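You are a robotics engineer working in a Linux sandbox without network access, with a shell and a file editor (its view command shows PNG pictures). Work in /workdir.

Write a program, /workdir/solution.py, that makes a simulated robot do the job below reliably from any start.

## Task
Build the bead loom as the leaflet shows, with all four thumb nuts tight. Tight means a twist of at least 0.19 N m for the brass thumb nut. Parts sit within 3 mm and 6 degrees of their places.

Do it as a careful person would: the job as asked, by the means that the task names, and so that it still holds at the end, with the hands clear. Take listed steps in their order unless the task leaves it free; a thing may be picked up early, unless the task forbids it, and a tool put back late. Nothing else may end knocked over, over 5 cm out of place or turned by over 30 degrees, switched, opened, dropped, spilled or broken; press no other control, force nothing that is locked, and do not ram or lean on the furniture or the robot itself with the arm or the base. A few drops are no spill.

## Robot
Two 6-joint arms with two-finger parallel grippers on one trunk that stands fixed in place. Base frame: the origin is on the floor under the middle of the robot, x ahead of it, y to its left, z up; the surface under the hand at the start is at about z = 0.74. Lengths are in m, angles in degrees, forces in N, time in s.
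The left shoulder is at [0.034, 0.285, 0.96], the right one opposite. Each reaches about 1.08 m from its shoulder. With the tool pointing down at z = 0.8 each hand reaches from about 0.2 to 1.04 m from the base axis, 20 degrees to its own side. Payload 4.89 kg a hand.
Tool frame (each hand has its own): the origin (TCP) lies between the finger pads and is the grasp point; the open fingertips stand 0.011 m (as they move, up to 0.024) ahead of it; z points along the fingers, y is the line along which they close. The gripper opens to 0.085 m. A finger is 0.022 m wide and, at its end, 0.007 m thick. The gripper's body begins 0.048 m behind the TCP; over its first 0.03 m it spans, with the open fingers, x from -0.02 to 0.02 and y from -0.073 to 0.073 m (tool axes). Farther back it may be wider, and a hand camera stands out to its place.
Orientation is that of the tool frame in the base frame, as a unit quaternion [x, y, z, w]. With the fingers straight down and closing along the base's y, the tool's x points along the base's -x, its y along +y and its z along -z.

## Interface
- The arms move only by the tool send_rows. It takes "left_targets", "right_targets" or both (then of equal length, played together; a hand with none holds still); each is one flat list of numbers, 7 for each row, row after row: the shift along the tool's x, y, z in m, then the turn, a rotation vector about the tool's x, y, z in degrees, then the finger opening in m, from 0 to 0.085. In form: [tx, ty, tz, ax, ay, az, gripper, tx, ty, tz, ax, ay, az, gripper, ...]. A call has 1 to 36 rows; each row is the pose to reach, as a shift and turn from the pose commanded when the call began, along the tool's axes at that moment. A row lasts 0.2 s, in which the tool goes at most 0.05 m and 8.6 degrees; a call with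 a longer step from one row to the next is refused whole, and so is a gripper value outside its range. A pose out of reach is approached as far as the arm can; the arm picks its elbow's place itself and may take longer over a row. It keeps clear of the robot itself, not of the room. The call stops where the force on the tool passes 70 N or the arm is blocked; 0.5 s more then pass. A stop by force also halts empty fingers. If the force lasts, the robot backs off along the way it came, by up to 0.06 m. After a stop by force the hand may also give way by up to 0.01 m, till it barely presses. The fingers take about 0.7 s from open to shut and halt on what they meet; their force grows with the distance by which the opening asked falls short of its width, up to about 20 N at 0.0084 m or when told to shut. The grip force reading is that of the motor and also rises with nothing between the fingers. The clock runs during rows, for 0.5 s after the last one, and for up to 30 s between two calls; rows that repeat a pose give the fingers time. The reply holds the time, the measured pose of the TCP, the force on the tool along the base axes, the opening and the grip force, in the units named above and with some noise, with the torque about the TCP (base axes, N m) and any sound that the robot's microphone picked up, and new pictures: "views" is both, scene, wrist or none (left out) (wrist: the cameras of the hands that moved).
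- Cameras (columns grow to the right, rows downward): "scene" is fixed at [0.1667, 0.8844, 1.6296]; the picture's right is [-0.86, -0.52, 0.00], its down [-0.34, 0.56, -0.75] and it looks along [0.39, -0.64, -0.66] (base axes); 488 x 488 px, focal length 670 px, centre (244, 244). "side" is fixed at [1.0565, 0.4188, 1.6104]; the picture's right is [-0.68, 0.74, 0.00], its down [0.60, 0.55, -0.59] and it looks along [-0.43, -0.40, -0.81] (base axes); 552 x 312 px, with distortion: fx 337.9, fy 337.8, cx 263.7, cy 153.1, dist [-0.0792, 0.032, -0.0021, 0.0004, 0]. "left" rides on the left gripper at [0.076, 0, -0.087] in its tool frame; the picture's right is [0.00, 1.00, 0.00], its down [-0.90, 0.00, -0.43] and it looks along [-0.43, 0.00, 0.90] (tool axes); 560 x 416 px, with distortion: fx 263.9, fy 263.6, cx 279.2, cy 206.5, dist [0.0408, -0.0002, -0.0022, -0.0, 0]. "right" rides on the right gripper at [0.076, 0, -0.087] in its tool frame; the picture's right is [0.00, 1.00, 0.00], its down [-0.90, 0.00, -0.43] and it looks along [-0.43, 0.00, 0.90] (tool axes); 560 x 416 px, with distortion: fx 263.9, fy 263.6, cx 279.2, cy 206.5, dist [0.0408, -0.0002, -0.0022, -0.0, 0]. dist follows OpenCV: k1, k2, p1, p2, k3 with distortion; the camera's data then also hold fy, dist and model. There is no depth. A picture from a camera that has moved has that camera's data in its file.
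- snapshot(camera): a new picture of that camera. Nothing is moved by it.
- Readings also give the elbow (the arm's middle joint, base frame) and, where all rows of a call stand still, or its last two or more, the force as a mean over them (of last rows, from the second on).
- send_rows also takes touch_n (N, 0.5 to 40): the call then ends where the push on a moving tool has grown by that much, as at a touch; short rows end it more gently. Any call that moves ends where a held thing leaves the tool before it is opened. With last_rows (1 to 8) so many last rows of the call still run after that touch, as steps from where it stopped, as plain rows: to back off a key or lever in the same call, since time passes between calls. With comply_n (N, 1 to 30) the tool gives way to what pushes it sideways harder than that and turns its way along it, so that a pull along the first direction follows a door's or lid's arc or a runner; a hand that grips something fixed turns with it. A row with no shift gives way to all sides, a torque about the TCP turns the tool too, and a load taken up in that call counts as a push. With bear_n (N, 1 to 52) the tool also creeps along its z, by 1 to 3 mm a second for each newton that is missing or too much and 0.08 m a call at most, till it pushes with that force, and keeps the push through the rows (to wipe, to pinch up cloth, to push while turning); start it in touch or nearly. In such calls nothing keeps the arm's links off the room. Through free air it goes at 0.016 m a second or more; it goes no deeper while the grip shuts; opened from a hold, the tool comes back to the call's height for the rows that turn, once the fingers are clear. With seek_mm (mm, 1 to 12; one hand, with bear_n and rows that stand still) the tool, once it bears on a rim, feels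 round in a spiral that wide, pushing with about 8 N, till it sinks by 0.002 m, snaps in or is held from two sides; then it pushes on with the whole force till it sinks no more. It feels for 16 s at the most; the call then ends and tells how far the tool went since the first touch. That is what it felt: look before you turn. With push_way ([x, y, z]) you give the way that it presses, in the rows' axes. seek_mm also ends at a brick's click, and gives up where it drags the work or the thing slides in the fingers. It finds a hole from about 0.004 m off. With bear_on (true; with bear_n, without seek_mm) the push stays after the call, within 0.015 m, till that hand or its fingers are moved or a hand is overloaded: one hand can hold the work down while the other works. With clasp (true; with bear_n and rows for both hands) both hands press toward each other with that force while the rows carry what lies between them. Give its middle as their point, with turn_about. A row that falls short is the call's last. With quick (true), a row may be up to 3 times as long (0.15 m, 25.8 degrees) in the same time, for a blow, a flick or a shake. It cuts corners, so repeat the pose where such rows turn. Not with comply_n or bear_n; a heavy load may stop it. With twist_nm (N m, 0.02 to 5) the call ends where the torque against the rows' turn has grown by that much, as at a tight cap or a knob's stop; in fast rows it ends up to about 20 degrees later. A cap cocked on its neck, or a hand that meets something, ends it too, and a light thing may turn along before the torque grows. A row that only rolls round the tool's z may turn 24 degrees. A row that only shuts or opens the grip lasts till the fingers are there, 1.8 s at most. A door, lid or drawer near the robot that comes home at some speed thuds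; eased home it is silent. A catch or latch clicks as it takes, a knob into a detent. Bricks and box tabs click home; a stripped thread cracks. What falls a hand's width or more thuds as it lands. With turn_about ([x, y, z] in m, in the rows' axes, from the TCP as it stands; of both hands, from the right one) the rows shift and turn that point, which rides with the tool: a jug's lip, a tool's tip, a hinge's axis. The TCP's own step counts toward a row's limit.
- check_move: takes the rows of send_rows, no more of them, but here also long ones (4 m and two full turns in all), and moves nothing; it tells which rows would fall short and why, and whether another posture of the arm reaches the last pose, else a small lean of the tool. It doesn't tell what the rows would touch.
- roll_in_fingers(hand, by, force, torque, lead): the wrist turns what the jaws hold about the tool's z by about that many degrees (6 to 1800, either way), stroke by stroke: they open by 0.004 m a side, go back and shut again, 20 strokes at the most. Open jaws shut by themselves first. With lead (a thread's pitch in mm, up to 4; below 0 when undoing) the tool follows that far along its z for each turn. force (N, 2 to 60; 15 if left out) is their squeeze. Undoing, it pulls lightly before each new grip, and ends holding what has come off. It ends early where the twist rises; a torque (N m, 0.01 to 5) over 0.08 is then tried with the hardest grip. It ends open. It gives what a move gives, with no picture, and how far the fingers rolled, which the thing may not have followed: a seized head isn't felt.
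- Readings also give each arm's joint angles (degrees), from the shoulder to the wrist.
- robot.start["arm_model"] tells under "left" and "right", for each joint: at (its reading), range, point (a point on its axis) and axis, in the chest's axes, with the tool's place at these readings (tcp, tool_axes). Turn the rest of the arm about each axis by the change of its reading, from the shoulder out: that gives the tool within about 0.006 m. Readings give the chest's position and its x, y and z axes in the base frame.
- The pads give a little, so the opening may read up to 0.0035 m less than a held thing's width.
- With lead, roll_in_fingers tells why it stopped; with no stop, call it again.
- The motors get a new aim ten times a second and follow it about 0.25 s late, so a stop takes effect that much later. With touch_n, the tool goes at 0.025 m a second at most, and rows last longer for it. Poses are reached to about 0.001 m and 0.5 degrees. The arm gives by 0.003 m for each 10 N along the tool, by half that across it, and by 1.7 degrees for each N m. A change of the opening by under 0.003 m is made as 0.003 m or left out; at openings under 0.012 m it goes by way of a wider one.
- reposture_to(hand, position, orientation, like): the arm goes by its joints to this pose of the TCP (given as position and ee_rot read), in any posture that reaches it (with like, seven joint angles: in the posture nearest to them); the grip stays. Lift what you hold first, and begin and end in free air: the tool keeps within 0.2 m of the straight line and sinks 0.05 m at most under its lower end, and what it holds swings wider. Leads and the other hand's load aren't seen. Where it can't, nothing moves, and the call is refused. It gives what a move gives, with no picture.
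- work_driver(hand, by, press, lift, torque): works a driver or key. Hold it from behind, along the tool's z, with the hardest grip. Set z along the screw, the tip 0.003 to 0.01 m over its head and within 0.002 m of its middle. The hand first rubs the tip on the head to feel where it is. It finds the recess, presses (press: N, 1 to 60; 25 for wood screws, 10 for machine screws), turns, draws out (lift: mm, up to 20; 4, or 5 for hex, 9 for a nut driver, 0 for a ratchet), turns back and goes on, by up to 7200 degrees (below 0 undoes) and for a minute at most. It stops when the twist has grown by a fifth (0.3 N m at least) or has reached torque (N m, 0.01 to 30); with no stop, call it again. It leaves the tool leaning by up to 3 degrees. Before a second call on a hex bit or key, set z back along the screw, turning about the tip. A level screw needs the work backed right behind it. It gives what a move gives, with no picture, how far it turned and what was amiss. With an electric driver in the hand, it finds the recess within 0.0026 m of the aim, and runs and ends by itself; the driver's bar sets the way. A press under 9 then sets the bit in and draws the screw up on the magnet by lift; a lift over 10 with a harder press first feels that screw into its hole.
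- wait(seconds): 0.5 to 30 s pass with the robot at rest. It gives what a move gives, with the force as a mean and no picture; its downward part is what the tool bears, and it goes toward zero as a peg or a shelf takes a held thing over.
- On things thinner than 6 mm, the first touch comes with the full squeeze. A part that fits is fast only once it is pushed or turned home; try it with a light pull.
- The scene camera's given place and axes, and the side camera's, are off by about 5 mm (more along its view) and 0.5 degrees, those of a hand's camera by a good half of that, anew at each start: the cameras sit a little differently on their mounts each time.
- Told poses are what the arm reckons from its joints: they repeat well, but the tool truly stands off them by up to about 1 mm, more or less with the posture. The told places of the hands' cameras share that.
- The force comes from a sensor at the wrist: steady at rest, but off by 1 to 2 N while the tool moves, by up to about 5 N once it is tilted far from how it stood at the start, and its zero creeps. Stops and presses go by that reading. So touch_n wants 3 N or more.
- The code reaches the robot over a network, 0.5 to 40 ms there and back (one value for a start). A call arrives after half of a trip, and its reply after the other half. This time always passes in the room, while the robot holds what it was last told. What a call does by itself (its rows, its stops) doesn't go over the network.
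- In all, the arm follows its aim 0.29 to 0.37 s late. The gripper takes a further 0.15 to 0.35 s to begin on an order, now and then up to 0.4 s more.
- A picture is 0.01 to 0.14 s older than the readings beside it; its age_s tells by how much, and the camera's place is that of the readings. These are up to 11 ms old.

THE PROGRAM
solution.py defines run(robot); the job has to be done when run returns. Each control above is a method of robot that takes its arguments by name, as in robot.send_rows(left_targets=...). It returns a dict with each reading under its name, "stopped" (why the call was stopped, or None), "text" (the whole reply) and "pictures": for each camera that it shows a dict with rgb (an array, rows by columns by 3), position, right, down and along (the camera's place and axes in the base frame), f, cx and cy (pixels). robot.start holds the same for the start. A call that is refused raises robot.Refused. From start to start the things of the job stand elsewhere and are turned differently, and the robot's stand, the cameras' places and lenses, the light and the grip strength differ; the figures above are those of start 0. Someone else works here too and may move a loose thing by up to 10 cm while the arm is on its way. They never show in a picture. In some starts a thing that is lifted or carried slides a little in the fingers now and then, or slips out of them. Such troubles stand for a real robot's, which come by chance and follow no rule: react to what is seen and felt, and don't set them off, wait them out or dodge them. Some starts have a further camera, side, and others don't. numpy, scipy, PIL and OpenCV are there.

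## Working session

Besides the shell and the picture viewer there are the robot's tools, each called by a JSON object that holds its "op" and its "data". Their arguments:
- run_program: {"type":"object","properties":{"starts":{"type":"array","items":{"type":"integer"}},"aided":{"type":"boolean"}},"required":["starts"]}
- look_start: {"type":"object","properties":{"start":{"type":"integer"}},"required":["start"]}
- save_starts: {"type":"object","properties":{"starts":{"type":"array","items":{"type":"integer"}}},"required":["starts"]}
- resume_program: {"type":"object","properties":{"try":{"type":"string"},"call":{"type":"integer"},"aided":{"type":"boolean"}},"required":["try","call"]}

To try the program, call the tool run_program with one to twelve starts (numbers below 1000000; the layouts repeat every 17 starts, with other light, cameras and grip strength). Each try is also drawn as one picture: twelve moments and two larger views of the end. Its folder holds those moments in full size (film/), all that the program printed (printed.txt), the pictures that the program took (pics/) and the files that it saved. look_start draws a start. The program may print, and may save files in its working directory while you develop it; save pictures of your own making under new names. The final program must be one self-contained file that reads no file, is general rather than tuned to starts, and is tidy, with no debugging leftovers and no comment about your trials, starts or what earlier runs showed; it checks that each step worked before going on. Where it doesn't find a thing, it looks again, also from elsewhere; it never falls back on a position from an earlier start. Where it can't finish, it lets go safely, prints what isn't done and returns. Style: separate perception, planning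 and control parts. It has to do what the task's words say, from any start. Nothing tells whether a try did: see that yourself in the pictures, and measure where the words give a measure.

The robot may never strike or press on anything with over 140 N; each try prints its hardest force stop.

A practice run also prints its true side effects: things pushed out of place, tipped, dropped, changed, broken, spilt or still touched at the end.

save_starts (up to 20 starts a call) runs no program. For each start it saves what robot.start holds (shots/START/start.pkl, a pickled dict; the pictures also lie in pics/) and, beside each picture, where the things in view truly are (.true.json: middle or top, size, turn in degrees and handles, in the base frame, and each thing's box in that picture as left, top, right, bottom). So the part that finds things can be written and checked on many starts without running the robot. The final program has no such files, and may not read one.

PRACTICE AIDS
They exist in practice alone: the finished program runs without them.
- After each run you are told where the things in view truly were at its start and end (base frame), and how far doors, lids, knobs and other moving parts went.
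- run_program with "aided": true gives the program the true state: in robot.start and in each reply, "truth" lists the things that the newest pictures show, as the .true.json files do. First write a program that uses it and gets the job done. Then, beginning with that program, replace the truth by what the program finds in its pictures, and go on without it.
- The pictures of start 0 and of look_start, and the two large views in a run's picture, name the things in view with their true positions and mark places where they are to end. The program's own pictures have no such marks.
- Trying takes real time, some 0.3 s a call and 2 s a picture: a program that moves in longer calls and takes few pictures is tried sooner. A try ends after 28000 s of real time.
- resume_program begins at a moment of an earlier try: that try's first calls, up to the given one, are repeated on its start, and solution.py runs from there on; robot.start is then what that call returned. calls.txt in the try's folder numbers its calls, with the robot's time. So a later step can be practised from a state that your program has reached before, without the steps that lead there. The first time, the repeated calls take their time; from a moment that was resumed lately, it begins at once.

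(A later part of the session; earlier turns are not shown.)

```bash
cd /workdir; cat src/20_view.py
```

```text
# ============================================================================ perception: pictures

HUE_GAIN = 3.0


def ramp(values, zero, one):
    return np.clip((values - zero) / (one - zero), 0, 1)


def sample(image, pixels, border=0.0):
    """The image's values at pixel positions, of any array shape."""
    flat = np.asarray(pixels, np.float32).reshape(-1, 2)
    grid = np.pad(flat, ((0, -len(flat) % 1000), (0, 0))).reshape(-1, 1000, 2)
    if not len(flat):
        return np.zeros(pixels.shape[:-1] + image.shape[2:], np.float32)
    values = cv2.remap(image, grid, None, cv2.INTER_LINEAR, borderValue=(border,) * 4)
    return values.reshape((-1,) + image.shape[2:])[:len(flat)].reshape(pixels.shape[:-1] + image.shape[2:])


class Camera:
    """What is learnt about a hand's camera: how it and its arm stand off their told places, and its colour cast."""

    def __init__(self):
        self.error, self.bias = np.eye(4), np.zeros(3)
        self.cast = np.array([0.04, -0.29])


def told_camera_pose(picture):
    left, _, right = np.linalg.svd(np.c_[picture['right'], picture['down'], picture['along']])
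    return pose(1000 * np.asarray(picture['position']), left @ right)


class View:
    """One picture of a hand's camera."""

    def __init__(self, picture, camera, opening):
        self.camera, self.opening = camera, opening
        self.told = told_camera_pose(picture)
        self.hand_shape = hand_shape(opening)
        self.focal = np.array([picture['f'], picture.get('fy', picture['f'])], float)
        self.centre = np.array([picture['cx'], picture['cy']], float)
        self.distortion = np.asarray(picture.get('dist', np.zeros(5)), float)
        self.rgb = np.asarray(picture['rgb'])
        self.size = np.array(self.rgb.shape[1::-1])
        self.materials = {}

    @property
    def pose(self):
        return shifted(self.told, self.camera.bias) @ self.camera.error

    @property
    def tool(self):
        return shifted(self.told, self.camera.bias) @ inverse(CAMERA_MOUNT)

    @property
    def hand(self):
        return Thing(self.hand_shape, self.tool)

    @property
    def eye(self):
        return self.pose[:3, 3]

    def project(self, points):
        """Pixel positions; points behind or far beside the camera land outside the picture."""
        local = place(inverse(self.pose), points)
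        depth = np.maximum(local[..., 2], 1e-3)
        x, y = np.clip(local[..., 0] / depth, -3, 3), np.clip(local[..., 1] / depth, -3, 3)
        k1, k2, p1, p2, k3 = self.distortion
        r2 = x * x + y * y
        radial = 1 + r2 * (k1 + r2 * (k2 + r2 * k3))
        bent = np.stack([x * radial + 2 * p1 * x * y + p2 * (r2 + 2 * x * x),
                         y * radial + p1 * (r2 + 2 * y * y) + 2 * p2 * x * y], -1)
        return bent * self.focal + self.centre

    def inside(self, pixels, margin=5):
        return ((pixels > margin) & (pixels < self.size - 1 - margin)).all(-1)

    def smooth(self):
        return cv2.GaussianBlur(self.rgb.astype(np.float32), (0, 0), 0.7)

    def slopes(self):
        """Changes of colour along columns and rows; a change of hue counts more than mere shade."""
        hue = (self.smooth + 10) / np.linalg.norm(self.smooth + 10, axis=2, keepdims=True)
        slopes = [cv2.Scharr(self.smooth, cv2.CV_32F, *way) / 32 for way in ((1, 0), (0, 1))]
        return [HUE_GAIN * slope - (HUE_GAIN - 0.9) * hue * (slope * hue).sum(2, keepdims=True) for slope in slopes]

    def clear(self):
        """1 where the picture shows the room, 0 where the hand is in the way."""
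        return self.beside([self.hand])

    def beside(self, things):
        """1 where the picture shows none of the things, else 0."""
        mask = np.zeros(self.rgb.shape[:2], np.uint8)
        for thing in things:
            for solid in thing.shape.solids:
                points = place(thing.pose, solid.shell)
                points = points[(points - self.eye) @ self.pose[:3, 2] > 5]
                if len(points):
                    cv2.fillConvexPoly(mask, cv2.convexHull(np.round(self.project(points)).astype(np.int32)), 1)
        return 1 - cv2.dilate(mask, np.ones((7, 7), np.uint8)).astype(np.float32)

    def tint(self):
        """Per pixel: log red over green, log blue over green, and log brightness against the room's."""
        red, green, blue = np.log(self.smooth + 4).transpose(2, 0, 1)
        return np.dstack([red - green, blue - green, green - np.median(green[self.clear > 0])])

    def material(self, name):
        """How much each pixel looks like a material, from 0 to 1."""
        key = (name, *self.camera.cast)
        if key not in self.materials:
            self.materials[key] = self.classify(name)
        return self.materials[key]

    def classify(self, name):
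        red, blue, light = (self.tint - np.r_[self.camera.cast, 0]).astype(np.float32).transpose(2, 0, 1)
        cool = blue + 0.6 * red
        return {
            'mat': lambda: ramp(red, -0.02, -0.09) * ramp(red, -0.36, -0.28) * ramp(cool, 0.14, 0.08),
            'table': lambda: ramp(red - blue, 0.25, 0.35),
            'paper': lambda: cv2.morphologyEx(
                cv2.medianBlur(ramp(np.abs(red), 0.12, 0.07) * ramp(blue, 0.04, 0.1) * ramp(light, -0.15, 0.05), 3),
                cv2.MORPH_CLOSE, np.ones((45, 45), np.uint8)),
            'red wood': lambda: ramp(red, 0.37, 0.47) * ramp(cool, -0.2, -0.1) * ramp(blue, -0.03, -0.11),
            'dark wood': lambda: ramp(light, -0.4, -0.75) * ramp(cool, 0.08, 0.16) * ramp(red, 0.12, 0.22)
            * ramp(blue, -0.2, -0.1),
            'teal': lambda: ramp(red - 0.5 * blue, -0.27, -0.36),
            'brass': lambda: ramp(cool, -0.12, -0.24),
            'steel': lambda: cv2.morphologyEx(ramp(cool, 0.05, 0.15) * ramp(red, 0.26, 0.16) * ramp(red, -0.2, -0.1),
                                              cv2.MORPH_TOPHAT, np.ones((29, 29), np.uint8)),
        }[name]()


def hidden(points, eye, things):
    """Which of the points the things hide from an eye; a point on a surface is not hidden by it."""
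    covered = np.zeros(len(points), bool)
    if not len(points):
        return covered
    reach = np.linalg.norm(points - eye, axis=1)
    rays = (points - eye) / reach[:, None]
    for thing in things:
        toward = thing.position - eye
        along = rays @ toward
        near = np.flatnonzero((toward @ toward - along ** 2 < thing.shape.radius ** 2)
                              & (along - thing.shape.radius < reach) & ~covered)
        if len(near):
            local_eye, local_rays = place(inverse(thing.pose), eye), rays[near] @ thing.pose[:3, :3]
            for solid in thing.shape.opaque:
                enter, leave = solid.span(local_eye, local_rays)
                covered[near] |= (np.minimum(leave, reach[near]) - enter > 3.0) & (leave > 0) \
                    | (leave - enter > 0.3) & (leave > 0) & (enter < reach[near] - 8)
    return covered


def crowded(pixels, along, points, tangents, outer, gap=2.8):
    """Which samples lie too close to another edge in the picture to be told from it."""
    pairs = cKDTree(pixels).query_pairs(5.0, output_type='ndarray')
    i, j = np.vstack([pairs, pairs[:, ::-1]]).T
    apart = pixels[j] - pixels[i]
    across = np.abs(apart[:, 0] * along[i, 1] - apart[:, 1] * along[i, 0])
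    other_edge = np.linalg.norm(np.cross(points[j] - points[i], tangents[i]), axis=1) > 0.75
    other_edge &= np.abs((tangents[i] * tangents[j]).sum(1)) > 0.97
    clash = (across < gap) & (np.abs((along[i] * along[j]).sum(1)) > 0.8) & other_edge & (outer[j] | ~outer[i])
    return np.isin(np.arange(len(pixels)), i[clash])


class Edges:
    """The edge samples of a thing that a view should show, and where it does show them."""

    def __init__(self, thing, view, blockers):
        eye = place(inverse(thing.pose), view.eye)
        rows = thing.shape.edges(eye)
        sight = unit(eye - rows[:, :3])
        facing = np.c_[(sight * rows[:, 6:9]).sum(1), (sight * rows[:, 9:12]).sum(1)]
        points = place(thing.pose, rows[:, :3])
        keep = (facing.max(1) > 0.03) & (np.abs((sight * rows[:, 3:6]).sum(1)) < 0.93)
        keep &= view.inside(view.project(points))
        keep[keep] = ~hidden(points[keep], view.eye, [thing] + blockers)
        rows, points, outer = rows[keep], points[keep], facing[keep].min(1) < 0.03
        pixels = view.project(points)
        along = unit(view.project(points + 0.1 * rows[:, 3:6] @ thing.pose[:3, :3].T) - pixels)
        keep = ~crowded(pixels, along, rows[:, :3], rows[:, 3:6], outer) if len(rows) else np.zeros(0, bool)
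        self.view, self.local, self.along = view, rows[keep, :3], along[keep]
        self.pixels, self.plain = pixels[keep], np.where(outer[keep] | (rows[keep, 12] > 0), 1.0, 0.3)
        self.normal = np.c_[-self.along[:, 1], self.along[:, 0]]
        inward = view.project(points[keep] + 0.1 * rows[keep, 9:12] @ thing.pose[:3, :3].T) - self.pixels
        self.darker = np.sign((inward * self.normal).sum(1)) * rows[keep, 12]

    def measure(self, reach):
        """Finds the likeliest step of colour across each sample, within a reach in pixels."""
        steps = np.arange(-reach - 0.5, reach + 0.6, 0.25)
        line = self.pixels[:, None] + steps[None, :, None] * self.normal[:, None]
        slope = sum(sample(image, line + side * self.along[:, None]) * self.normal[:, None, k:k + 1]
                    for side in (-1, 0, 1) for k, image in enumerate(self.view.slopes)) / 3
        strength = np.linalg.norm(slope, axis=2)
        strength *= np.where(self.darker[:, None] * slope.sum(2) > 0, 0.3, 1)
        strength = ndimage.gaussian_filter1d(strength, 1.6, axis=1)
        middle = strength[:, 1:-1]
        peaks = (middle > strength[:, :-2]) & (middle >= strength[:, 2:])
        score = peaks * middle * np.exp(-0.5 * (steps[1:-1] / (0.7 * reach)) ** 2)
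        row, best = np.arange(len(score)), score.argmax(1) + 1
        before, peak, after = (strength[row, best + k] for k in (-1, 0, 1))
        self.offset = steps[best] + 0.125 * (before - after) / np.minimum(before - 2 * peak + after, -1e-6)
        self.weight = ramp(peak, 3, 14) * peaks[row, best - 1]
        self.found = self.pixels + self.offset[:, None] * self.normal
        return self

    def misfit(self, where):
        """Residuals in pixels at a pose, the points, and how the residuals grow as the points move."""
        points = place(where, self.local)
        pixels = self.view.project(points)
        gradient = np.stack([((self.view.project(points + 0.01 * axis) - pixels) * self.normal).sum(1) / 0.01
                             for axis in (X, Y, Z)], 1)
        return ((pixels - self.found) * self.normal).sum(1), points, gradient

    def agreement(self):
        return self.weight * np.exp(-0.5 * (self.offset / 0.8) ** 2)


def motion_rows(points, gradient, frame):
    """How residuals grow as their points shift along and turn about the axes of a frame."""
    return np.c_[gradient @ frame[:3, :3], np.cross(points - frame[:3, 3], gradient) @ frame[:3, :3]]


def robust_weights(residual, weight, reach):
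    return weight / (1 + (residual / max(0.45, reach / 4)) ** 2) / 0.6 ** 2


def looseness(shift, degrees):
    """Spreads of a pose: along, then about, the axes of the frame that a fit is given."""
    return np.r_[np.broadcast_to(shift, 3), np.radians(np.broadcast_to(degrees, 3))]


FLAT = looseness((10, 10, 0.05), (0.02, 0.02, 20))
UPRIGHT = looseness(10, (0.02, 0.02, 20))
FREE = looseness(10, 20)
BETWEEN_PADS = looseness((4, 0.2, 4), (0.2, 10, 0.3))


def fit(thing, views, others=(), spread=FLAT, reaches=(5, 3, 2, 1.5), axes=None):
    """Moves a thing so that its edges lie on those of the views."""
    frame = pose(thing.position, axes)
    held, twist = inverse(frame) @ thing.pose, np.zeros(6)
    for reach in reaches:
        seen = [Edges(thing, view, [view.hand, *others]).measure(reach) for view in views]
        for _ in range(3):
            normal, pull = np.diag(spread ** -2.0), -twist / spread ** 2
            for edges in seen:
                residual, points, gradient = edges.misfit(thing.pose)
                rows = motion_rows(points, gradient, pose(thing.position, axes))
                weight = robust_weights(residual, edges.weight, reach)
                normal, pull = normal + rows.T @ (rows * weight[:, None]), pull - rows.T @ (residual * weight)
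            twist = twist + np.linalg.solve(normal, pull)
            thing.pose = frame @ twist_pose(twist) @ held
    return Match(thing, views, others)


class Match:
    """How well the views bear out a thing at its pose."""

    def __init__(self, thing, views, others=()):
        seen = [Edges(thing, view, [view.hand, *others]).measure(2) for view in views]
        agreed = sum(edges.agreement() @ edges.plain for edges in seen)
        self.shown = sum(edges.plain.sum() for edges in seen)
        self.share = agreed / max(self.shown, 15)
        self.evidence = agreed - 0.35 * self.shown


def calibrate(camera, views, base, reaches=(9, 6, 4, 3, 2, 1.5)):
    """Finds how a camera sits on its hand, from the finger pads and from the base in several views."""
    spread = np.r_[looseness((20, 20, 5), (0.05, 0.05, 10)), looseness(4, 0.5)]
    start, twist = base.pose, np.zeros(12)
    camera.error = np.eye(4)
    for reach in reaches:
        pads = [Thing(pads_shape(view.opening), view.tool) for view in views]
        seen = [(base, Edges(base, view, [view.hand]).measure(reach)) for view in views]
        seen += [(pad, Edges(pad, view, []).measure(1.5 * reach)) for pad, view in zip(pads, views)]
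        for _ in range(3):
            normal, pull = np.diag(spread ** -2.0), -twist / spread ** 2
            for thing, edges in seen:
                residual, points, gradient = edges.misfit(thing.pose)
                rows = np.c_[motion_rows(points, gradient, base.pose) * (thing is base),
                             -motion_rows(points, gradient, edges.view.pose)]
                weight = robust_weights(residual, edges.weight, reach) * (1 if thing is base else 0.5)
                normal, pull = normal + rows.T @ (rows * weight[:, None]), pull - rows.T @ (residual * weight)
            twist = twist + np.linalg.solve(normal, pull)
            base.pose, camera.error = start @ twist_pose(twist[:6]), twist_pose(twist[6:])
    return Match(base, views)


def balance_colours(camera, views, base):
    """Takes the camera's colour cast from the base's wood and the mat round it."""
    along = np.linspace(-140, 140, 29)
    tints = []
    for across, z in (((-20, -10, 0, 10, 20), BASE_TOP), ((-90, -80, 80, 90), 0)):
        points = place(base.pose, [(x, y, z) for x in along for y in across])
        found = []
        for view in views:
            pixels = view.project(points)
            shown = (sample(view.clear, pixels) > 0.99) & ~hidden(points, view.eye, [base])
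            found.append(sample(view.tint, pixels[shown])[:, :2])
        tints.append(np.median(np.vstack(found), axis=0))
    wood, mat = tints
    camera.cast = (wood + mat) / 2 if wood[0] - mat[0] > 0.18 else wood - (0.16, -0.11)
```

```bash
cd /workdir; cat src/30_search.py src/35_world.py
```

```text
# ============================================================================ perception: finding things

TABLE_GUESS = 740.0
WORK_AREA = ((340, -720), (1000, 720))
EDGE_BINS = 12


class Grid:
    """A box of space cut into cells, and what some views show at each cell."""

    def __init__(self, views, low, high, step):
        self.views, self.low, self.step = views, np.array(low, float), step
        axes = [np.arange(a, b + step / 2, step) for a, b in zip(low, high)]
        points = np.stack(np.meshgrid(*axes, indexing='ij'), -1)
        self.pixels = [view.project(points).astype(np.float32) for view in views]
        self.seen = [sample(view.clear, pixels) for view, pixels in zip(views, self.pixels)]
        self.witnesses = sum(self.seen)

    def material(self, name, explained=()):
        """How much each cell looks like a material, leaving out what the views show of some known things."""
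        total = witnesses = 0
        for view, pixels in zip(self.views, self.pixels):
            usable = view.clear * view.beside(explained)
            total, witnesses = total + sample(view.material(name) * usable, pixels), witnesses + sample(usable, pixels)
        return total / np.maximum(witnesses, 1.5 if explained else 1.0)

    def edge_directions(self):
        """For a flat grid: how clearly an edge runs near each cell, for each direction of its normal."""
        total = np.zeros(self.witnesses.shape[:2] + (EDGE_BINS,), np.float32)
        for view, pixels, seen in zip(self.views, self.pixels, self.seen):
            flat = sample(view.smooth, pixels[:, :, 0])
            slope_x, slope_y = np.gradient(flat, axis=(0, 1))
            usable = cv2.erode(seen[:, :, 0], np.ones((5, 5), np.uint8))
            for k in range(EDGE_BINS):
                cos, sin = math.cos(k * np.pi / EDGE_BINS), math.sin(k * np.pi / EDGE_BINS)
                across = np.linalg.norm(cos * slope_x + sin * slope_y, axis=2)
                along = np.linalg.norm(sin * slope_x - cos * slope_y, axis=2)
                total[..., k] += cv2.dilate(ramp(across - 2.5 * along, 1, 12) * usable, np.ones((3, 3), np.uint8))
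        return total / np.maximum(self.witnesses, 1)


def best_matches(evidence, templates, count, apart):
    """Slides templates over evidence[x, y, layer] and returns the best (score, cell, template index).

    A template is (cell offsets, weights, the layers that its middle may take). Of these, the low ones are favoured.
    """
    margin = max(np.abs(offsets).max() for offsets, _, _ in templates)
    padded = np.pad(evidence.astype(np.float32).transpose(2, 0, 1), margin)
    width, depth = evidence.shape[:2]
    best, which, layer = np.full((width, depth), -1.0), np.zeros((width, depth), int), np.zeros((width, depth), int)
    for index, (offsets, weights, layers) in enumerate(templates):
        score = np.zeros((len(layers), width, depth), np.float32)
        score -= 0.015 * np.clip(np.arange(len(layers)) - 2, 0, 5)[:, None, None]
        for (x, y, z), weight in zip(offsets + margin, np.float32(weights)):
            score += weight * padded[z + layers[0]:z + layers[-1] + 1, x:x + width, y:y + depth]
        better = score.max(0) > best
        best[better], which[better], layer[better] = score.max(0)[better], index, score.argmax(0)[better] + layers[0]
    peaks = np.argwhere((best == ndimage.maximum_filter(best, 2 * apart + 1)) & (best > 0))
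    found = [(best[x, y], np.array([x, y, layer[x, y]]), which[x, y]) for x, y in peaks]
    return sorted(found, key=lambda match: -match[0])[:count]


def thinned(rows, count):
    return rows[np.random.default_rng(0).permutation(len(rows))[:count]]


def flat_candidates(shape, height, views, table, count):
    """Likely poses of a large level thing, from its edges at a height above the table."""
    grid = Grid(views, (*WORK_AREA[0], table + height), (*WORK_AREA[1], table + height), 2.0)
    evidence = cv2.GaussianBlur(grid.edge_directions(), (0, 0), 1.0)[::2, ::2]
    rows = thinned(shape.fixed_edges, 90)
    yaws, templates = np.arange(0, 180, 2.5), []
    for yaw in yaws:
        points, tangents = rows[:, :3] @ turn(Z, yaw).T, rows[:, 3:6] @ turn(Z, yaw).T
        bins = np.round((np.arctan2(tangents[:, 1], tangents[:, 0]) / np.pi + 0.5) * EDGE_BINS) % EDGE_BINS
        templates.append((np.c_[np.round(points[:, :2] / 4), bins].astype(int), np.full(len(rows), 1 / len(rows)), [0]))
    return [(score, Thing(shape, pose((*(grid.low[:2] + 4 * cell[:2]), table), turn(Z, yaws[index]))))
            for score, cell, index in best_matches(evidence, templates, count, 10)]


def find_leaflet(views, table):
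    """The leaning leaflet, as a white sheet with no white in front of it or beside it."""
    grid = Grid(views, (500, -600, table), (1250, 600, table + 260), 10.0)
    along = np.linspace(-195, 195, 14)
    sheet = [(0, y, z) for y in along for z in (12, 40, 90)]
    round_it = [(-15, y, 8) for y in along] * 2 + [(0, y, z) for y in (-230, 230) for z in (5, 15, 25, 35)] * 2
    weights = np.r_[np.full(len(sheet), 1 / len(sheet)), np.full(len(round_it), -1 / len(round_it))]
    rotations = [turn(Z, yaw) @ turn(Y, LEAFLET_LEAN) for yaw in range(-45, 46, 3)]
    templates = [(np.round(np.array(sheet + round_it) @ rotation.T / 10).astype(int), weights, [0])
                 for rotation in rotations]
    for score, cell, index in best_matches(grid.material('paper') - 0.5 * (grid.witnesses > 0), templates, 1, 5):
        if score > 0.5:
            return Thing(LEAFLET, pose(grid.low + 10 * cell, rotations[index]))
    return None


def resting_rotations(shape):
    """The ways in which a part may lie, as far as a coarse look tells them apart."""
    if shape is NUT:
        return [np.eye(3)] + [turn(Z, yaw) @ turn(X, 90) for yaw in range(0, 180, 30)]
    if shape in BARS:
        return [turn(Z, yaw) @ turn(Y, 90 + pitch) for yaw in range(0, 180, 6) for pitch in (0, -8, 8)]
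    rolls = (0, 90) if shape in (CHEEK, DISH) else (0,)
    return [turn(Z, yaw) @ turn(X, roll) for yaw in np.arange(0, 180, 7.5) for roll in rolls]


def look_alikes(shape):
    """Turns of a part that change its outline little."""
    if shape is NUT:
        return [np.eye(3), turn(X, 180)] + [turn(Z, yaw) @ turn(X, 35) for yaw in range(0, 360, 60)]
    angles = (0,) if shape in BARS else (0, 180) if shape is DISH else (0, 180, 90, -90)
    return [turn(Y if shape is CHEEK else X, angle) for angle in angles]


@functools.cache
def part_templates(shape, step, highest):
    """For each resting rotation: cells that show the part's colour, and cells round it that don't."""
    templates, reach = [], math.ceil((shape.radius + 8) / step)
    cells = np.stack(np.meshgrid(*[np.arange(-reach, reach + 1)] * 3), -1).reshape(-1, 3)
    for rotation in resting_rotations(shape):
        heights = shape.corners @ rotation[2]
        near = cells[(cells[:, 2] * step >= heights.min()) & (cells[:, 2] * step <= heights.max())]
        near = near[shape.distance(near * step @ rotation) < 12]
        distance = np.min([solid.distance(near * step @ rotation) for solid in shape.coloured], axis=0)
        inside = thinned(near[distance < -0.5], 40)
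        beside = (near[:, 2] >= np.median(inside[:, 2])) & (near[:, 2] <= inside[:, 2].max())
        outside = thinned(near[beside & (distance > 3) & (distance < (30 if shape is ROLLER else 8))], 40)
        weights = np.r_[np.full(len(inside), 1 / len(inside)), np.full(len(outside), -1 / len(outside))]
        layers = range(round(-heights.min() / step), round((highest - heights.min()) / step) + 1)
        templates.append((np.vstack([inside, outside]), weights, layers))
    return templates


def part_candidates(grid, shape, highest, known):
    """Likely poses of a kind of part whose underside is at most so high above the grid's floor."""
    rotations = resting_rotations(shape)
    explained = [thing for thing in known if thing.shape is LEAFLET or thing.shape.material == shape.material]
    matches = best_matches(grid.material(shape.material, explained), part_templates(shape, grid.step, highest), 24, 3)
    return [(score, Thing(shape, pose(grid.low + grid.step * cell, rotations[index])))
            for score, cell, index in matches if score > 0.4]


def overlap(thing, others, depth=2.5):
    """The share of a thing that would lie deeper than this inside others."""
    points = place(thing.pose, core_points(thing.shape))
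    return max([(other.distance(points) < -depth).mean() for other in others], default=0.0)


def lowered(part, others):
    """The pose, moved down as far as the part stays free of others, or up till it is."""
    heights = np.arange(-19.5, 9, 1.5)
    free = [overlap(Thing(part.shape, lifted(part.pose, height)), others, -0.5) < 0.03 for height in heights]
    return lifted(part.pose, heights[np.argmax(free)] if any(free) else 0)


def drop_height(part, others, slack=3.5):
    """How far the part would sink before it rests on something; below zero where it sits a little too deep."""
    shells = [place(part.pose, solid.shell) for solid in part.shape.solids]
    undersides = np.vstack([shell[shell[:, 2] < shell[:, 2].min() + 0.5] for shell in shells])
    least = np.inf
    for other in others:
        if np.linalg.norm((other.position - part.position)[:2]) < other.shape.radius + part.shape.radius:
            starts = place(inverse(other.pose), undersides + slack * Z)
            for solid in other.shape.solids:
                enter, leave = solid.span(starts, -other.pose[2:3, :3])
                least = enter[(enter > 0) & (leave > enter)].min(initial=least)
    return least - slack


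@functools.cache
def core_points(shape):
    return thinned(shape.filling(3.0), 150)


def levelled(part):
    """The nearest pose in which the part lies level."""
    axes = part.pose[:3, :3].T
    if part.shape in BARS or part.shape is NUT and abs(axes[2, 2]) < 0.5:
        tilted, straight = axes[2], axes[2] * (1, 1, 0)
    else:
        tilted = axes[2 if part.shape is NUT else np.abs(axes[:, 2]).argmax()]
        straight = Z * np.sign(tilted[2])
    return pose(part.position, align(tilted, straight) @ axes.T)


def spun_level(part):
    """The same pose; a round part that does not stand upright is spun so that its x is level."""
    axis = part.pose[:3, 2]
    if part.shape not in (NUT, *BARS) or abs(axis[2]) > 0.9999:
        return part.pose
    across = unit(np.cross(Z, axis))
    return pose(part.position, np.c_[across, np.cross(axis, across), axis])


def settled(guess, views, others):
    """The part fitted in the attitude that the views bear out best; level, upright and resting where in doubt."""
    starts = [Thing(guess.shape, guess.pose @ pose(rotation=change)) for change in look_alikes(guess.shape)]
    trials = []
    for start in [guess.pose] + [lowered(start, others) for start in starts]:
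        free = Thing(guess.shape, start)
        trials.append((fit(free, views, others, FREE), free, 1.0))
        level = Thing(guess.shape, levelled(free))
        if gap_between(level.pose, free.pose)[1] < 15:
            trials.append((fit(level, views, others, UPRIGHT, (2, 1.5)), level, 1.1))
            drop = drop_height(level, others)
            if abs(drop) < 3:
                rested = Thing(guess.shape, lifted(level.pose, -drop))
                trials.append((fit(rested, views, others, FLAT, (2, 1.5)), rested, 1.3))

    def merit(trial):
        match, part, favour = trial
        part.pose = spun_level(part)
        favour *= (1.1 if part.tilt < 45 else 1) * (1 - 0.25 * ramp(drop_height(part, others), 2, 4))
        return match.evidence * favour * (1 - overlap(part, others, 1.5))

    return max(trials, key=merit)[:2]


def detect_parts(views, spot, radius, table, wanted, known, earlier, highest):
    """Loose parts round a spot: at most wanted[shape] of each kind, none of them inside a known thing.

    Where parts were seen earlier is tried first. Guesses that take up the same room compete.
    """
    grid = Grid(views, (*(spot[:2] - radius), table), (*(spot[:2] + radius), table + highest + 48), 3.0)
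    found = []
    for shape, count in wanted.items():
        shares, merits = {}, {}
        guesses = [(0.6, part) for part in earlier if part.shape is shape]
        for score, guess in guesses + part_candidates(grid, shape, highest, known + found):
            rivals = [part for part in merits if overlap(guess, [part]) > 0.1]
            if any(shares[rival] > 0.65 for rival in rivals):
                continue
            others = known + found + [part for part in merits if part not in rivals]
            match, part = settled(guess, views, others)
            if (match.share > max([0.4 if shape is SPRING else 0.5] + [shares[rival] for rival in rivals])
                    and score + match.share > 1.1 and overlap(part, others) < 0.15
                    and gap_between(guess.pose, part.pose)[0] < 22):
                merits = {other: merit for other, merit in merits.items() if other not in rivals}
                shares[part], merits[part] = match.share, score + 2 * match.share
        found += sorted(merits, key=merits.get, reverse=True)[:count]
    return found


# ============================================================================ perception: what is where

SIDES = {'left': 1, 'right': -1}


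class World:
    """Everything that has been seen, and which seats of the loom are filled."""

    def __init__(self):
        self.table, self.table_ends = TABLE_GUESS, dict.fromkeys(SIDES, 560.0)
        self.base = self.leaflet = None
        self.trays, self.loose, self.filled = [], [], []
        self.mat, self.failed_grasps = np.zeros((0, 3)), []

    def seated(self, seat):
        return Thing(seat.shape, self.base.pose @ seat.pose)

    def things(self, *but):
        known = [self.base, self.leaflet, *self.trays, *self.loose]
        known += [self.seated(seat) for seat in self.filled if seat not in but]
        return [thing for thing in known if thing is not None and thing not in but]

    def obstacles(self, *but):
        return self.things(*but) + [Thing(TABLE, pose(self.table * Z))]

    def missing(self):
        """How many parts of each kind are neither in the loom nor known to lie somewhere."""
        needed = collections.Counter(seat.shape for seat in SEATS if seat not in self.filled)
        return needed - collections.Counter(part.shape for part in self.loose)

    def misgiving(self, tool):
        """A cost for taking hold as in earlier attempts that failed."""
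        return 5 * sum(distance < 4 and angle < 12 for distance, angle in
                       (gap_between(tool, failed) for failed in self.failed_grasps))

    def map_table(self, views):
        """Finds the leaflet, the trays, the bare mat and the table's ends from above."""
        self.leaflet = find_leaflet(views, self.table) or self.leaflet
        self.trays = [tray for score, tray in flat_candidates(PLAIN_TRAY, TRAY_RIM, views, self.table, 2) if score > 0.6]
        grid = Grid(views, (WORK_AREA[0][0], -900, self.table), (WORK_AREA[1][0], 900, self.table), 5.0)
        inland = ndimage.distance_transform_edt(grid.material('mat') > 0.5, grid.step)
        self.mat = grid.low + 3 * grid.step * np.argwhere(inland[::3, ::3] > 30)
        across = grid.low[1] + grid.step * np.flatnonzero((grid.material('table') > 0.5).sum(0) > 15)
        self.table_ends = {side: (sign * across).max(initial=500.0) for side, sign in SIDES.items()}

    def measure_tray(self, tray, views):
        """Fits a tray and tells whether, and at which end, it has cradles for the bars."""
        trials = [Thing(PLAIN_TRAY, tray.pose @ pose((x, y, 0))) for x, y in itertools.product((-4, 0, 4), repeat=2)]
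        tray.pose = max(trials, key=lambda trial: fit(trial, views, (), FLAT, (4, 2, 1.5)).share).pose
        ways = [Thing(BAR_TRAY, tray.pose @ pose(rotation=turn(Z, yaw))) for yaw in (0, 180)]
        evidence = [Match(way, views).evidence for way in ways]
        if np.ptp(evidence) > 0.15 * (Match(ways[0], views).shown - Match(tray, views).shown):
            tray.shape, tray.pose = BAR_TRAY, ways[np.argmax(evidence)].pose

    def track_base(self, views, others=()):
        """Follows small shifts of the base. Returns False where it is no longer there."""
        trial = Thing(BASE, self.base.pose)
        if fit(trial, views, self.things(self.base) + list(others), FLAT, (6, 3, 2, 1.5)).share < 0.45:
            return False
        self.base.pose = pose((*trial.position[:2], self.table), turn(Z, heading(trial.pose[:3, 0])))
        return True

    def update_parts(self, views, spot, radius):
        """Replaces what was known of the loose parts round a spot by what the views show."""
        earlier = [part for part in self.loose if np.linalg.norm((part.position - spot)[:2]) < radius - 45]
        self.loose = [part for part in self.loose if part not in earlier]
        highest = STUD_TOP if self.base.distance([spot])[0] < radius / 2 else 26
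        self.loose += detect_parts(views, spot, radius, self.table, self.missing(), self.obstacles(), earlier, highest)

    def still_there(self, part, view, earlier_views):
        """Whether a new view shows a loose part where it was; if so, it sharpens the part's pose."""
        others, trial = self.things(part), Thing(part.shape, part.pose)
        match = fit(trial, [view], others, looseness((2, 2, 0.3), (0.3, 0.3, 2)), (6, 3, 2))
        distance, angle = gap_between(part.pose, trial.pose)
        if match.share < 0.3 or distance > 3.5 or angle > 4:
            return False
        fit(part, earlier_views + [view], others, looseness((2, 2, 0.05), (0.02, 0.02, 2)), (3, 2))
        return True

    def misplacement(self, seat, part):
        """How far a part is off a seat: sideways and upward in millimetres, and in degrees."""
        home = self.seated(seat).pose
        axes = [2] if seat.shape in (NUT, *BARS) else [0, 2]
        angles = [angle_between(home[:3, axis], part.pose[:3, axis]) for axis in axes]
        if seat.shape is not NUT:
            angles[0] = abs(wrap(angles[0], 180))
        shift = part.position - home[:3, 3]
        return np.linalg.norm(shift[:2]), shift[2], max(angles)

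    def is_home(self, seat, views):
        """Whether the views show a part well in a seat."""
        part = self.seated(seat)
        share = fit(part, views, self.things(seat), looseness((1, 1, 3), 2), (5, 3, 2, 1.5)).share
        aside, above, angle = self.misplacement(seat, part)
        return share > 0.4 and aside < 2.5 and above < 2.8 and angle < 5

    def part_in(self, seat):
        """The loose part, if any, that is in a seat after all; a nut need only be on its stud."""
        limits = (6, 10, 30) if seat.shape is NUT else (2.5, 2.0, 4)
        return next((part for part in self.loose if part.shape is seat.shape
                     and np.less(self.misplacement(seat, part), limits).all()), None)

    def doubtful_seats(self, views):
        """The filled seats whose parts the views should show, but don't."""
        matches = {seat: Match(self.seated(seat), views, self.things(seat)) for seat in self.filled}
        return [seat for seat, match in matches.items() if match.shown > 60 and match.share < 0.2]


def held_pose(load, view):
    """Where a view shows a held part, in the tool frame, and whether that is plainly not where it was."""
    before = Match(Thing(load.shape, view.tool @ load.pose), [view])
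    trials = []
    for x, z, pitch in itertools.product((0, -3, 3), (0, 4, 9), (0, -10, 10)):
        part = Thing(load.shape, view.tool @ pose((x, 0, z), turn(Y, pitch)) @ load.pose)
        trials.append((fit(part, [view], (), BETWEEN_PADS, (6, 3, 2, 1.5), view.tool[:3, :3]), part))
        if before.share > 0.8 * trials[0][0].share > 0.35:
            return inverse(view.tool) @ part.pose, False
    match, part = max(trials, key=lambda trial: trial[0].evidence)
    return inverse(view.tool) @ part.pose, match.share > 0.45 and before.share < 0.7 * match.share
```

```bash
cd /workdir; cat src/40_reach.py src/45_plan.py src/50_arm.py
```

```text
# ============================================================================ planning: what the arms reach

ROW_SHIFT, ROW_TURN = 45.0, 8.0
LONGEST_STRETCH, WRIST_RANGE, FARTHEST_INWARD, LOWEST_WRIST = 795.0, 160.0, 52.0, 860.0
FOREARM_ROOM, HAND_ROOM = 65.0, 110.0


def facing(yaw, lean=0.0):
    """Fingers down, leaning away from the camera; at yaw 0 the camera is on the robot's side."""
    return turn(Z, yaw) @ turn(Y, -lean) @ np.diag([-1.0, 1.0, -1.0])


def yaw_of(tool):
    return heading(-(align(tool[:3, 2], -Z) @ tool[:3, 0]))


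def lean_of(tool):
    return angle_between(tool[:3, 2], -Z)


def path(start, end, step=ROW_SHIFT, turn_step=ROW_TURN):
    """Poses along a straight line. The wrist turns by way of yaw 0, as it cannot go right round."""
    yaws = yaw_of(start), yaw_of(end)
    leans = [tool[:3, :3] @ facing(yaw).T for tool, yaw in zip((start, end), yaws)]
    leans = [Rotation.from_matrix(lean).as_rotvec() for lean in leans]
    degrees = math.hypot(yaws[1] - yaws[0], math.degrees(np.linalg.norm(leans[1] - leans[0])))
    count = math.ceil(max(gap_between(start, end)[0] / step, degrees / turn_step, 1))
    return [pose(start[:3, 3] + share * (end[:3, 3] - start[:3, 3]),
                 Rotation.from_rotvec(leans[0] + share * (leans[1] - leans[0])).as_matrix()
                 @ facing(yaws[0] + share * (yaws[1] - yaws[0]))) for share in np.arange(1, count + 1) / count]


def shoulder(side):
    return np.array([60.0, 420.0 * SIDES[side], 960.0])


def posture(side, tool):
    """Where the forearm ends, and the heading of the plane in which the arm moves."""
    wrist = tool[:3, 3] - 242 * tool[:3, 2] - shoulder(side)
    aside = math.degrees(math.asin(min(1.0, 134 / max(math.hypot(*wrist[:2]), 1.0))))
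    plane = heading(wrist) + SIDES[side] * aside
    across = turn(Z, plane) @ Y
    return shoulder(side) + wrist - (wrist @ across) * across - 100 * unit(np.cross(tool[:3, 2], across)), plane


def spare_reach(side, tool):
    return LONGEST_STRETCH - np.linalg.norm(posture(side, tool)[0] - shoulder(side))


def spare_room(world, side, tool):
    """How much farther out to its side the arm may go: a wall may stand at the table's end."""
    outermost = max(SIDES[side] * posture(side, tool)[0][1] + FOREARM_ROOM, SIDES[side] * tool[1, 3] + HAND_ROOM)
    return world.table_ends[side] - outermost


def reachable(world, side, tool):
    joint, plane = posture(side, tool)
    return (spare_reach(side, tool) > 0 and abs(yaw_of(tool) - plane) < WRIST_RANGE and abs(yaw_of(tool)) < 170
            and -SIDES[side] * plane < FARTHEST_INWARD and joint[2] > LOWEST_WRIST and spare_room(world, side, tool) > 0)


def nearer_side(spot):
    return min(SIDES, key=lambda side: np.linalg.norm(spot - shoulder(side)))


def parking(side):
    return pose((400, 310 * SIDES[side], 1130), facing(0))


def pulled_in(world, side, tool):
    """The pose, moved away from the table's end and toward the shoulder as far as it takes to reach it."""
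    while spare_room(world, side, tool) < 5:
        tool = shifted(tool, -5 * SIDES[side] * Y)
    while spare_reach(side, tool) < 10:
        tool = shifted(tool, 10 * unit((shoulder(side) - tool[:3, 3]) * (1, 1, 0)))
    return tool


def viewpoint(spot, distance, yaw, lean=0.0):
    """The hand's pose that puts a spot in the middle of what its camera sees beside the fingers."""
    rotation = facing(yaw, lean)
    return pose(spot - rotation @ (distance * turn(Y, -12) @ Z + CAMERA_MOUNT[:3, 3]), rotation)


# ============================================================================ planning: grips and moves

CARRY_HEIGHT = 105.0
ROOMY = 2.5
BAD_COST = 80.0

# For each kind: the axes along which the fingers may close on it, with a cost, and how far they reach down its sides.
BAR_SPINS = (0, -18, 18)
CLOSING_AXES = {CHEEK: [(X, 0), (Y, 1)], KEEPER: [(X, 0), (Y, 1)], DISH: [(Y, 0), (X, 1)],
                NUT: [(turn(Z, yaw) @ X, 0) for yaw in range(0, 180, 15)],
                **{bar: [(turn(Z, spin) @ X, abs(spin) / 9) for spin in BAR_SPINS] for bar in BARS}}
BITES = {CHEEK: (20, 11, 7), KEEPER: (8.5, 6.5), DISH: (12, 8), NUT: (11, 8, 6.5),
         SPRING: (14, 11.5, 9.5), ROLLER: (19, 16, 14)}
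LEANS = (0, -15, 15, -30, 30, -45, -60)
SPARES = {7.0: 0.0, 4.0: 0.6, 2.0: 2.0}


def clearance(points, things):
    """The least distance from some points to some things, as far as it is under 25."""
    low, high, least = points.min(0), points.max(0), 25.0
    for thing in things:
        if np.linalg.norm(np.clip(thing.position, low, high) - thing.position) < thing.shape.radius + least:
            near = points[np.linalg.norm(points - thing.position, axis=1) < thing.shape.radius + least]
            least = min(least, thing.distance(near).min(initial=least))
    return least


def hand_at(tool, opening):
    return place(tool, hand_points(round(opening)))


def crowding_cost(room):
    return 2 * max(0, ROOMY - room) + 12 * max(0, 0.8 - room)


class Grasp:
    """A way to hold a part: `hold` is the part's pose in the tool frame."""

    def __init__(self, part, rotation, anchor, lean, width, spare, cost):
        lowest = np.array([6 * np.clip(lean / 30, -1, 1), 0, fingertip(width) - 5])
        self.hold = inverse(pose(anchor - rotation @ lowest, rotation)) @ part.pose
        self.part, self.lean, self.width, self.cost = part, lean, width, cost
        self.opening = min(FULLY_OPEN, width + 2 * spare)

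    @property
    def tool(self):
        return self.part.pose @ inverse(self.hold)

    def cost_at(self, tool, obstacles):
        """How crowded the hand is, open and shut, where it takes or leaves the part."""
        part = Thing(self.part.shape, tool @ self.hold)
        return crowding_cost(min(clearance(hand_at(tool, self.opening), obstacles + [part]),
                                 clearance(hand_at(tool, self.width), obstacles)))


def grasp_families(part):
    """The ways to take a part from above: one list for each attitude of the hand, the plainest first."""
    axes, bites = part.pose[:3, :3], BITES[part.shape]
    corners = part.shape.corners @ axes.T
    variants = sorted((5 * abs(slide) + 0.5 * (bites[0] - bite) + SPARES[spare], slide, bite, spare)
                      for slide, bite, spare in itertools.product((0, -0.2, 0.2, -0.4, 0.4), bites, SPARES))
    for (axis, fuss), sign in itertools.product(CLOSING_AXES[part.shape], (1, -1)):
        closing = sign * axes @ axis
        if abs(closing[2]) > 0.35:
            continue
        down = min((way * side for side in (axes[:, 2], np.cross(axes[:, 2], closing)) for way in (1, -1)),
                   key=lambda direction: direction[2])
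        sideways = np.cross(closing, down)
        top, length, width = -(corners @ down).min(), (corners @ sideways).max(), np.ptp(corners @ closing)
        for lean in LEANS:
            rotation = np.c_[sideways, closing, down] @ turn(Y, -lean)
            plain = fuss + abs(lean) / 10 + lean_of(rotation) / 15 + abs(yaw_of(rotation)) / 200
            yield [Grasp(part, rotation, part.position + slide * length * sideways + (bite - 5 - top) * down,
                         lean, width, spare, plain + cost) for cost, slide, bite, spare in variants]


def carrying(tool, table, load=None):
    """The pose, raised till hand and load pass over everything on the table."""
    points = hand_at(tool, 0)
    if load is not None:
        points = np.vstack([points, place(tool @ load.pose, load.shape.corners)])
    return lifted(tool, max(0, table + CARRY_HEIGHT - points[:, 2].min()))


def workable(world, side, tool, load):
    return reachable(world, side, tool) and reachable(world, side, carrying(tool, world.table, load))


def way_out(tool):
    """The steepest direction in which open fingers slide off a part."""
    return unit(Z - tool[:3, 1] * tool[2, 1])


# One arm takes a part and leaves it at a target pose: in a seat, or else on the mat.
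Move = collections.namedtuple('Move', 'cost side grasp target seat')
NO_MOVE = Move(BAD_COST, None, None, None, None)


def cheapest(*moves):
    return min(moves, key=lambda move: move.cost)


def stroke_yaws(side, spot):
    """Where the longest turn of the wrist that screws a nut down begins and ends."""
    plane = posture(side, pose(spot, facing(0)))[1]
    first = min(plane + WRIST_RANGE - 10, 165)
    return first, max(first - 270, -165)


def seat_targets(world, side, seat, hold):
    """The poses in which a held part may go into a seat."""
    target = world.seated(seat).pose
    if seat.shape is NUT:
        rotation = facing(stroke_yaws(side, target[:3, 3])[0] - 10) @ hold[:3, :3]
        return [pose(target[:3, 3], align(rotation[:, 2], Z) @ rotation)]
    return [target @ pose(rotation=turn(seat.shape.up, yaw) @ turn(Z, spin))
            for yaw in (0, 180) for spin in (BAR_SPINS if seat.shape in BARS else (0,))]


def free_spots(world, part, sides):
    """A few places on the mat that these arms reach, with room for a part and for the fingers."""
    room = np.min([thing.distance(world.mat + 8 * Z) for thing in world.things(part)], axis=0)
    merit = np.minimum(room, part.shape.radius + 45) - 0.02 * np.linalg.norm(world.mat - part.position, axis=1)
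    spots = []
    for index in np.argsort(-merit):
        spot = world.mat[index]
        if room[index] > part.shape.radius + 12 and all(np.linalg.norm(spot - other) > 50 for other in spots) \
                and all(reachable(world, side, pose(spot + (25, 0, 180), facing(0))) for side in sides):
            spots.append(spot)
    return spots[:4]


def mat_targets(load, spots):
    """(cost, pose) for resting a held part on the mat; the nearer to upright it comes, the cheaper."""
    face = load.pose[:3, 2] if abs(load.pose[1, 2]) < 0.7 else load.pose[:3, 0]
    square = wrap(math.degrees(math.atan2(face[0], face[2])), 90)
    targets = []
    for lean in (square, square - 90, square + 90):
        part = Thing(load.shape, pose(rotation=facing(0, lean) @ load.pose[:3, :3]))
        part.pose = levelled(part)
        length = facing(0, lean) @ load.pose[:3, 2 if load.shape in BARS else 0]
        if -63 < lean < 33 and (load.shape is NUT or abs(length[2]) < 0.5):
            cost = Thing(load.shape, spun_level(part)).tilt / 5 + abs(lean) / 15
            height = -place(part.pose, load.shape.corners)[:, 2].min()
            for yaw in (0, -45, 45, -90, 90, -135, 135):
                rotation = turn(Z, yaw) @ part.pose[:3, :3]
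                targets += [(cost + rank / 2 + abs(yaw) / 100, pose(spot + height * Z, rotation))
                            for rank, spot in enumerate(spots)]
    return targets


def best_move(world, part, seat, targets):
    """The cheapest move of a part; targets(side, hold) gives the (cost, pose) in which it may be left."""
    options, obstacles = [], world.obstacles(part)
    for family in grasp_families(part):
        plainest = family[0]
        for side in SIDES:
            if workable(world, side, plainest.tool, Thing(part.shape, plainest.hold)):
                options += [(plainest.cost + cost + (side != nearer_side(part.position)), side, family, target)
                            for cost, target in targets(side, plainest.hold)]
    taking = functools.cache(lambda grasp: grasp.cost_at(grasp.tool, obstacles) + world.misgiving(grasp.tool))
    best = NO_MOVE
    for least, side, family, target in sorted(options, key=lambda option: option[0]):
        for grasp in family:
            cost, end = least + grasp.cost - family[0].cost, target @ inverse(grasp.hold)
            if cost > best.cost - 0.5:
                break
            if cost + taking(grasp) < best.cost:
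                if not workable(world, side, end, Thing(part.shape, grasp.hold)):
                    break
                cost += taking(grasp) + grasp.cost_at(end, obstacles)
                best = cheapest(best, Move(cost, side, grasp, target, seat))
    return best


def move_to_seat(world, part, seat):
    def targets(side, hold):
        ends = [(target, target @ inverse(hold)) for target in seat_targets(world, side, seat, hold)]
        return [(lean_of(end) / 2 + abs(yaw_of(end)) / 200, target) for target, end in ends if lean_of(end) < 20]

    return NO_MOVE if part.shape is NUT and part.tilt > 6 else best_move(world, part, seat, targets)


def move_to_mat(world, part, *helpers):
    spots = {side: free_spots(world, part, (side, *helpers)) for side in SIDES}
    return best_move(world, part, None, lambda side, hold: mat_targets(Thing(part.shape, hold), spots[side]))


def lying_on(world, part):
    """The loose part, if any, that lifting this one would upset."""
    for other in world.loose:
        rising = [Thing(part.shape, lifted(part.pose, height)) for height in (4, 8, 12, 16)]
        if other is not part and other.position[2] > part.position[2] \
                and clearance(np.vstack([place(step.pose, core_points(part.shape)) for step in rising]), [other]) < -1:
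            return other
    return None


def next_move(world, part, seat):
    """The move that brings a part nearest to its seat: straight there, or else by way of the mat."""
    upper = lying_on(world, part)
    if upper is not None:
        clearing = move_to_mat(world, upper)
        return clearing._replace(cost=clearing.cost + 15)
    direct = move_to_seat(world, part, seat)
    if direct.cost < 12:
        return direct
    relay = move_to_mat(world, part, nearer_side(world.seated(seat).position))
    return cheapest(direct, relay._replace(cost=relay.cost + 10))


def choose_move(world, parts, seat):
    """The best next move of any of these parts, or None; the first that is easy will do."""
    best, goal = NO_MOVE, world.seated(seat).position
    for part in sorted(parts, key=lambda part: part.tilt + np.linalg.norm(part.position - goal) / 50):
        if best.cost > 5:
            best = cheapest(best, next_move(world, part, seat))
    return best if best.grasp else None


def route(world, side, start, goal, load=None):
    """Waypoints: straight up, across clear of the leaflet, and last to a pose above the goal."""
    ends = [carrying(tool, world.table, load) for tool in (start, goal)]
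    for height in (0, 70, 140, 210):
        across = [pulled_in(world, side, lifted(tool, height)) if height else tool for tool in ends]
        passed = np.vstack([hand_at(tool, FULLY_OPEN)[::7] for tool in path(*across)[:-1]] + [start[:3, 3]])
        if world.leaflet is None or clearance(passed, [world.leaflet]) > 12:
            break
    return [ends[0], *across, ends[1]] if height else ends


def viewpoints(world, side, spot, distance, yaws):
    """Poses from which to look at a spot, each moved till it is clear of everything."""
    tools = []
    for yaw in yaws:
        options = [carrying(viewpoint(spot, distance, yaw, lean), world.table) for lean in (10, 0, -10, 20)]
        tool = max(options, key=lambda option: min(spare_room(world, side, option), 5))
        while clearance(hand_at(pulled_in(world, side, tool), FULLY_OPEN), world.things()) < 15:
            tool = shifted(tool, (-15, 0, 15))
        tools.append(pulled_in(world, side, tool))
    return [tool for tool in tools if reachable(world, side, tool)]


# ============================================================================ control: one arm

ROWS_PER_CALL = 36
AIM_GRAIN = looseness(0.35, 0.16)


class Arm:
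    """Moves one hand by poses in the base frame and keeps its latest readings.

    Rows count from the commanded pose, which is not told and which the arm only follows in steps of
    a millimetre and half a degree. So `aim` estimates it, from what was asked and what was reached.
    """

    def __init__(self, robot, side):
        self.robot, self.side, self.camera = robot, side, Camera()
        self.offset = np.zeros(3)
        self.asked_opening = FULLY_OPEN
        self.grasp = self.load = self.load_as_seen = None
        self.take_in(robot.start)

    def shift_frame(self, shift):
        """Corrects all told places of this arm by a shift."""
        self.camera.bias, self.offset = self.camera.bias + shift, self.offset + shift
        self.tool, self.aim = shifted(self.tool, shift), shifted(self.aim, shift)

    def take_in(self, reply, asked=None):
        told = pose(1000 * np.array(reply[self.side + '_position']),
                    Rotation.from_quat(reply[self.side + '_ee_rot']).as_matrix())
        self.opening = 1000 * reply[self.side + '_grip_width']
        self.force = np.array(reply[self.side + '_wrist_force'])
        self.twist = reply[self.side + '_ft_torque'][2]
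        self.stopped, self.reply = reply['stopped'], reply
        picture = (reply.get('pictures') or {}).get(self.side)
        self.view = None if picture is None else View(picture, self.camera, min(self.opening, FULLY_OPEN))
        if self.view:
            self.offset = self.view.tool[:3, 3] - told[:3, 3]
        self.tool = self.view.tool if self.view else shifted(told, self.offset)
        self.follow_aim(None if self.stopped else asked)

    def follow_aim(self, asked):
        if asked is not None:
            miss = pose_twist(inverse(asked) @ self.tool)
            doubt = self.doubt + (0.3 * AIM_GRAIN) ** 2
            doubt[:3] += doubt[3] * gap_between(self.aim, asked)[0] ** 2
            if (miss ** 2 < 12 * (doubt + AIM_GRAIN ** 2)).all():
                gain = doubt / (doubt + AIM_GRAIN ** 2)
                self.aim, self.doubt = asked @ twist_pose(gain * miss), (1 - gain) * doubt
                return
        self.aim, self.doubt = self.tool, AIM_GRAIN ** 2

    def send(self, poses, opening=None, look=False, **options):
        if opening is not None:
            self.asked_opening = float(np.clip(opening, 0, FULLY_OPEN))
        rows = []
        for twist in (pose_twist(inverse(self.aim) @ goal) for goal in poses):
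            rows += [*(twist[:3] / 1000).tolist(), *np.degrees(twist[3:]).tolist(), self.asked_opening / 1000]
        if look:
            options['views'] = 'wrist'
        self.take_in(self.robot.send_rows(**{self.side + '_targets': rows}, **options), poses[-1])

    def move(self, *goals, step=ROW_SHIFT, turn_step=ROW_TURN, rest=0, look=False, **options):
        """Goes through the goals on straight lines. Returns False where something stopped it."""
        poses = [tool for start, end in zip((self.aim, *goals), goals) for tool in path(start, end, step, turn_step)]
        poses += [goals[-1]] * rest
        while poses:
            count = sum(1 for _ in itertools.takewhile(lambda tool: abs(yaw_of(tool) - yaw_of(self.aim)) < 170,
                                                       poses[:ROWS_PER_CALL]))
            self.send(poses[:count], look=look and count == len(poses), **options)
            poses = [] if self.stopped else poses[count:]
        return not self.stopped

    def roll(self, degrees, rate, lead=0.0, rest=0, **options):
        """Turns the hand about its own z by so much a row, and advances it by a lead for each whole turn."""
        for part in [degrees / 2] * 2 if abs(degrees) > 170 else [degrees]:
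            angles = np.linspace(0, part, 1 + max(1, math.ceil(abs(part) / rate)))[1:]
            poses = [self.aim @ pose(lead * angle / 360 * Z, turn(Z, angle)) for angle in angles]
            self.send(poses + poses[-1:] * rest, **options)
            if self.stopped:
                return False
        return True

    def grip(self, opening, look=False):
        self.send([self.aim] * 3, opening, look=look)
```

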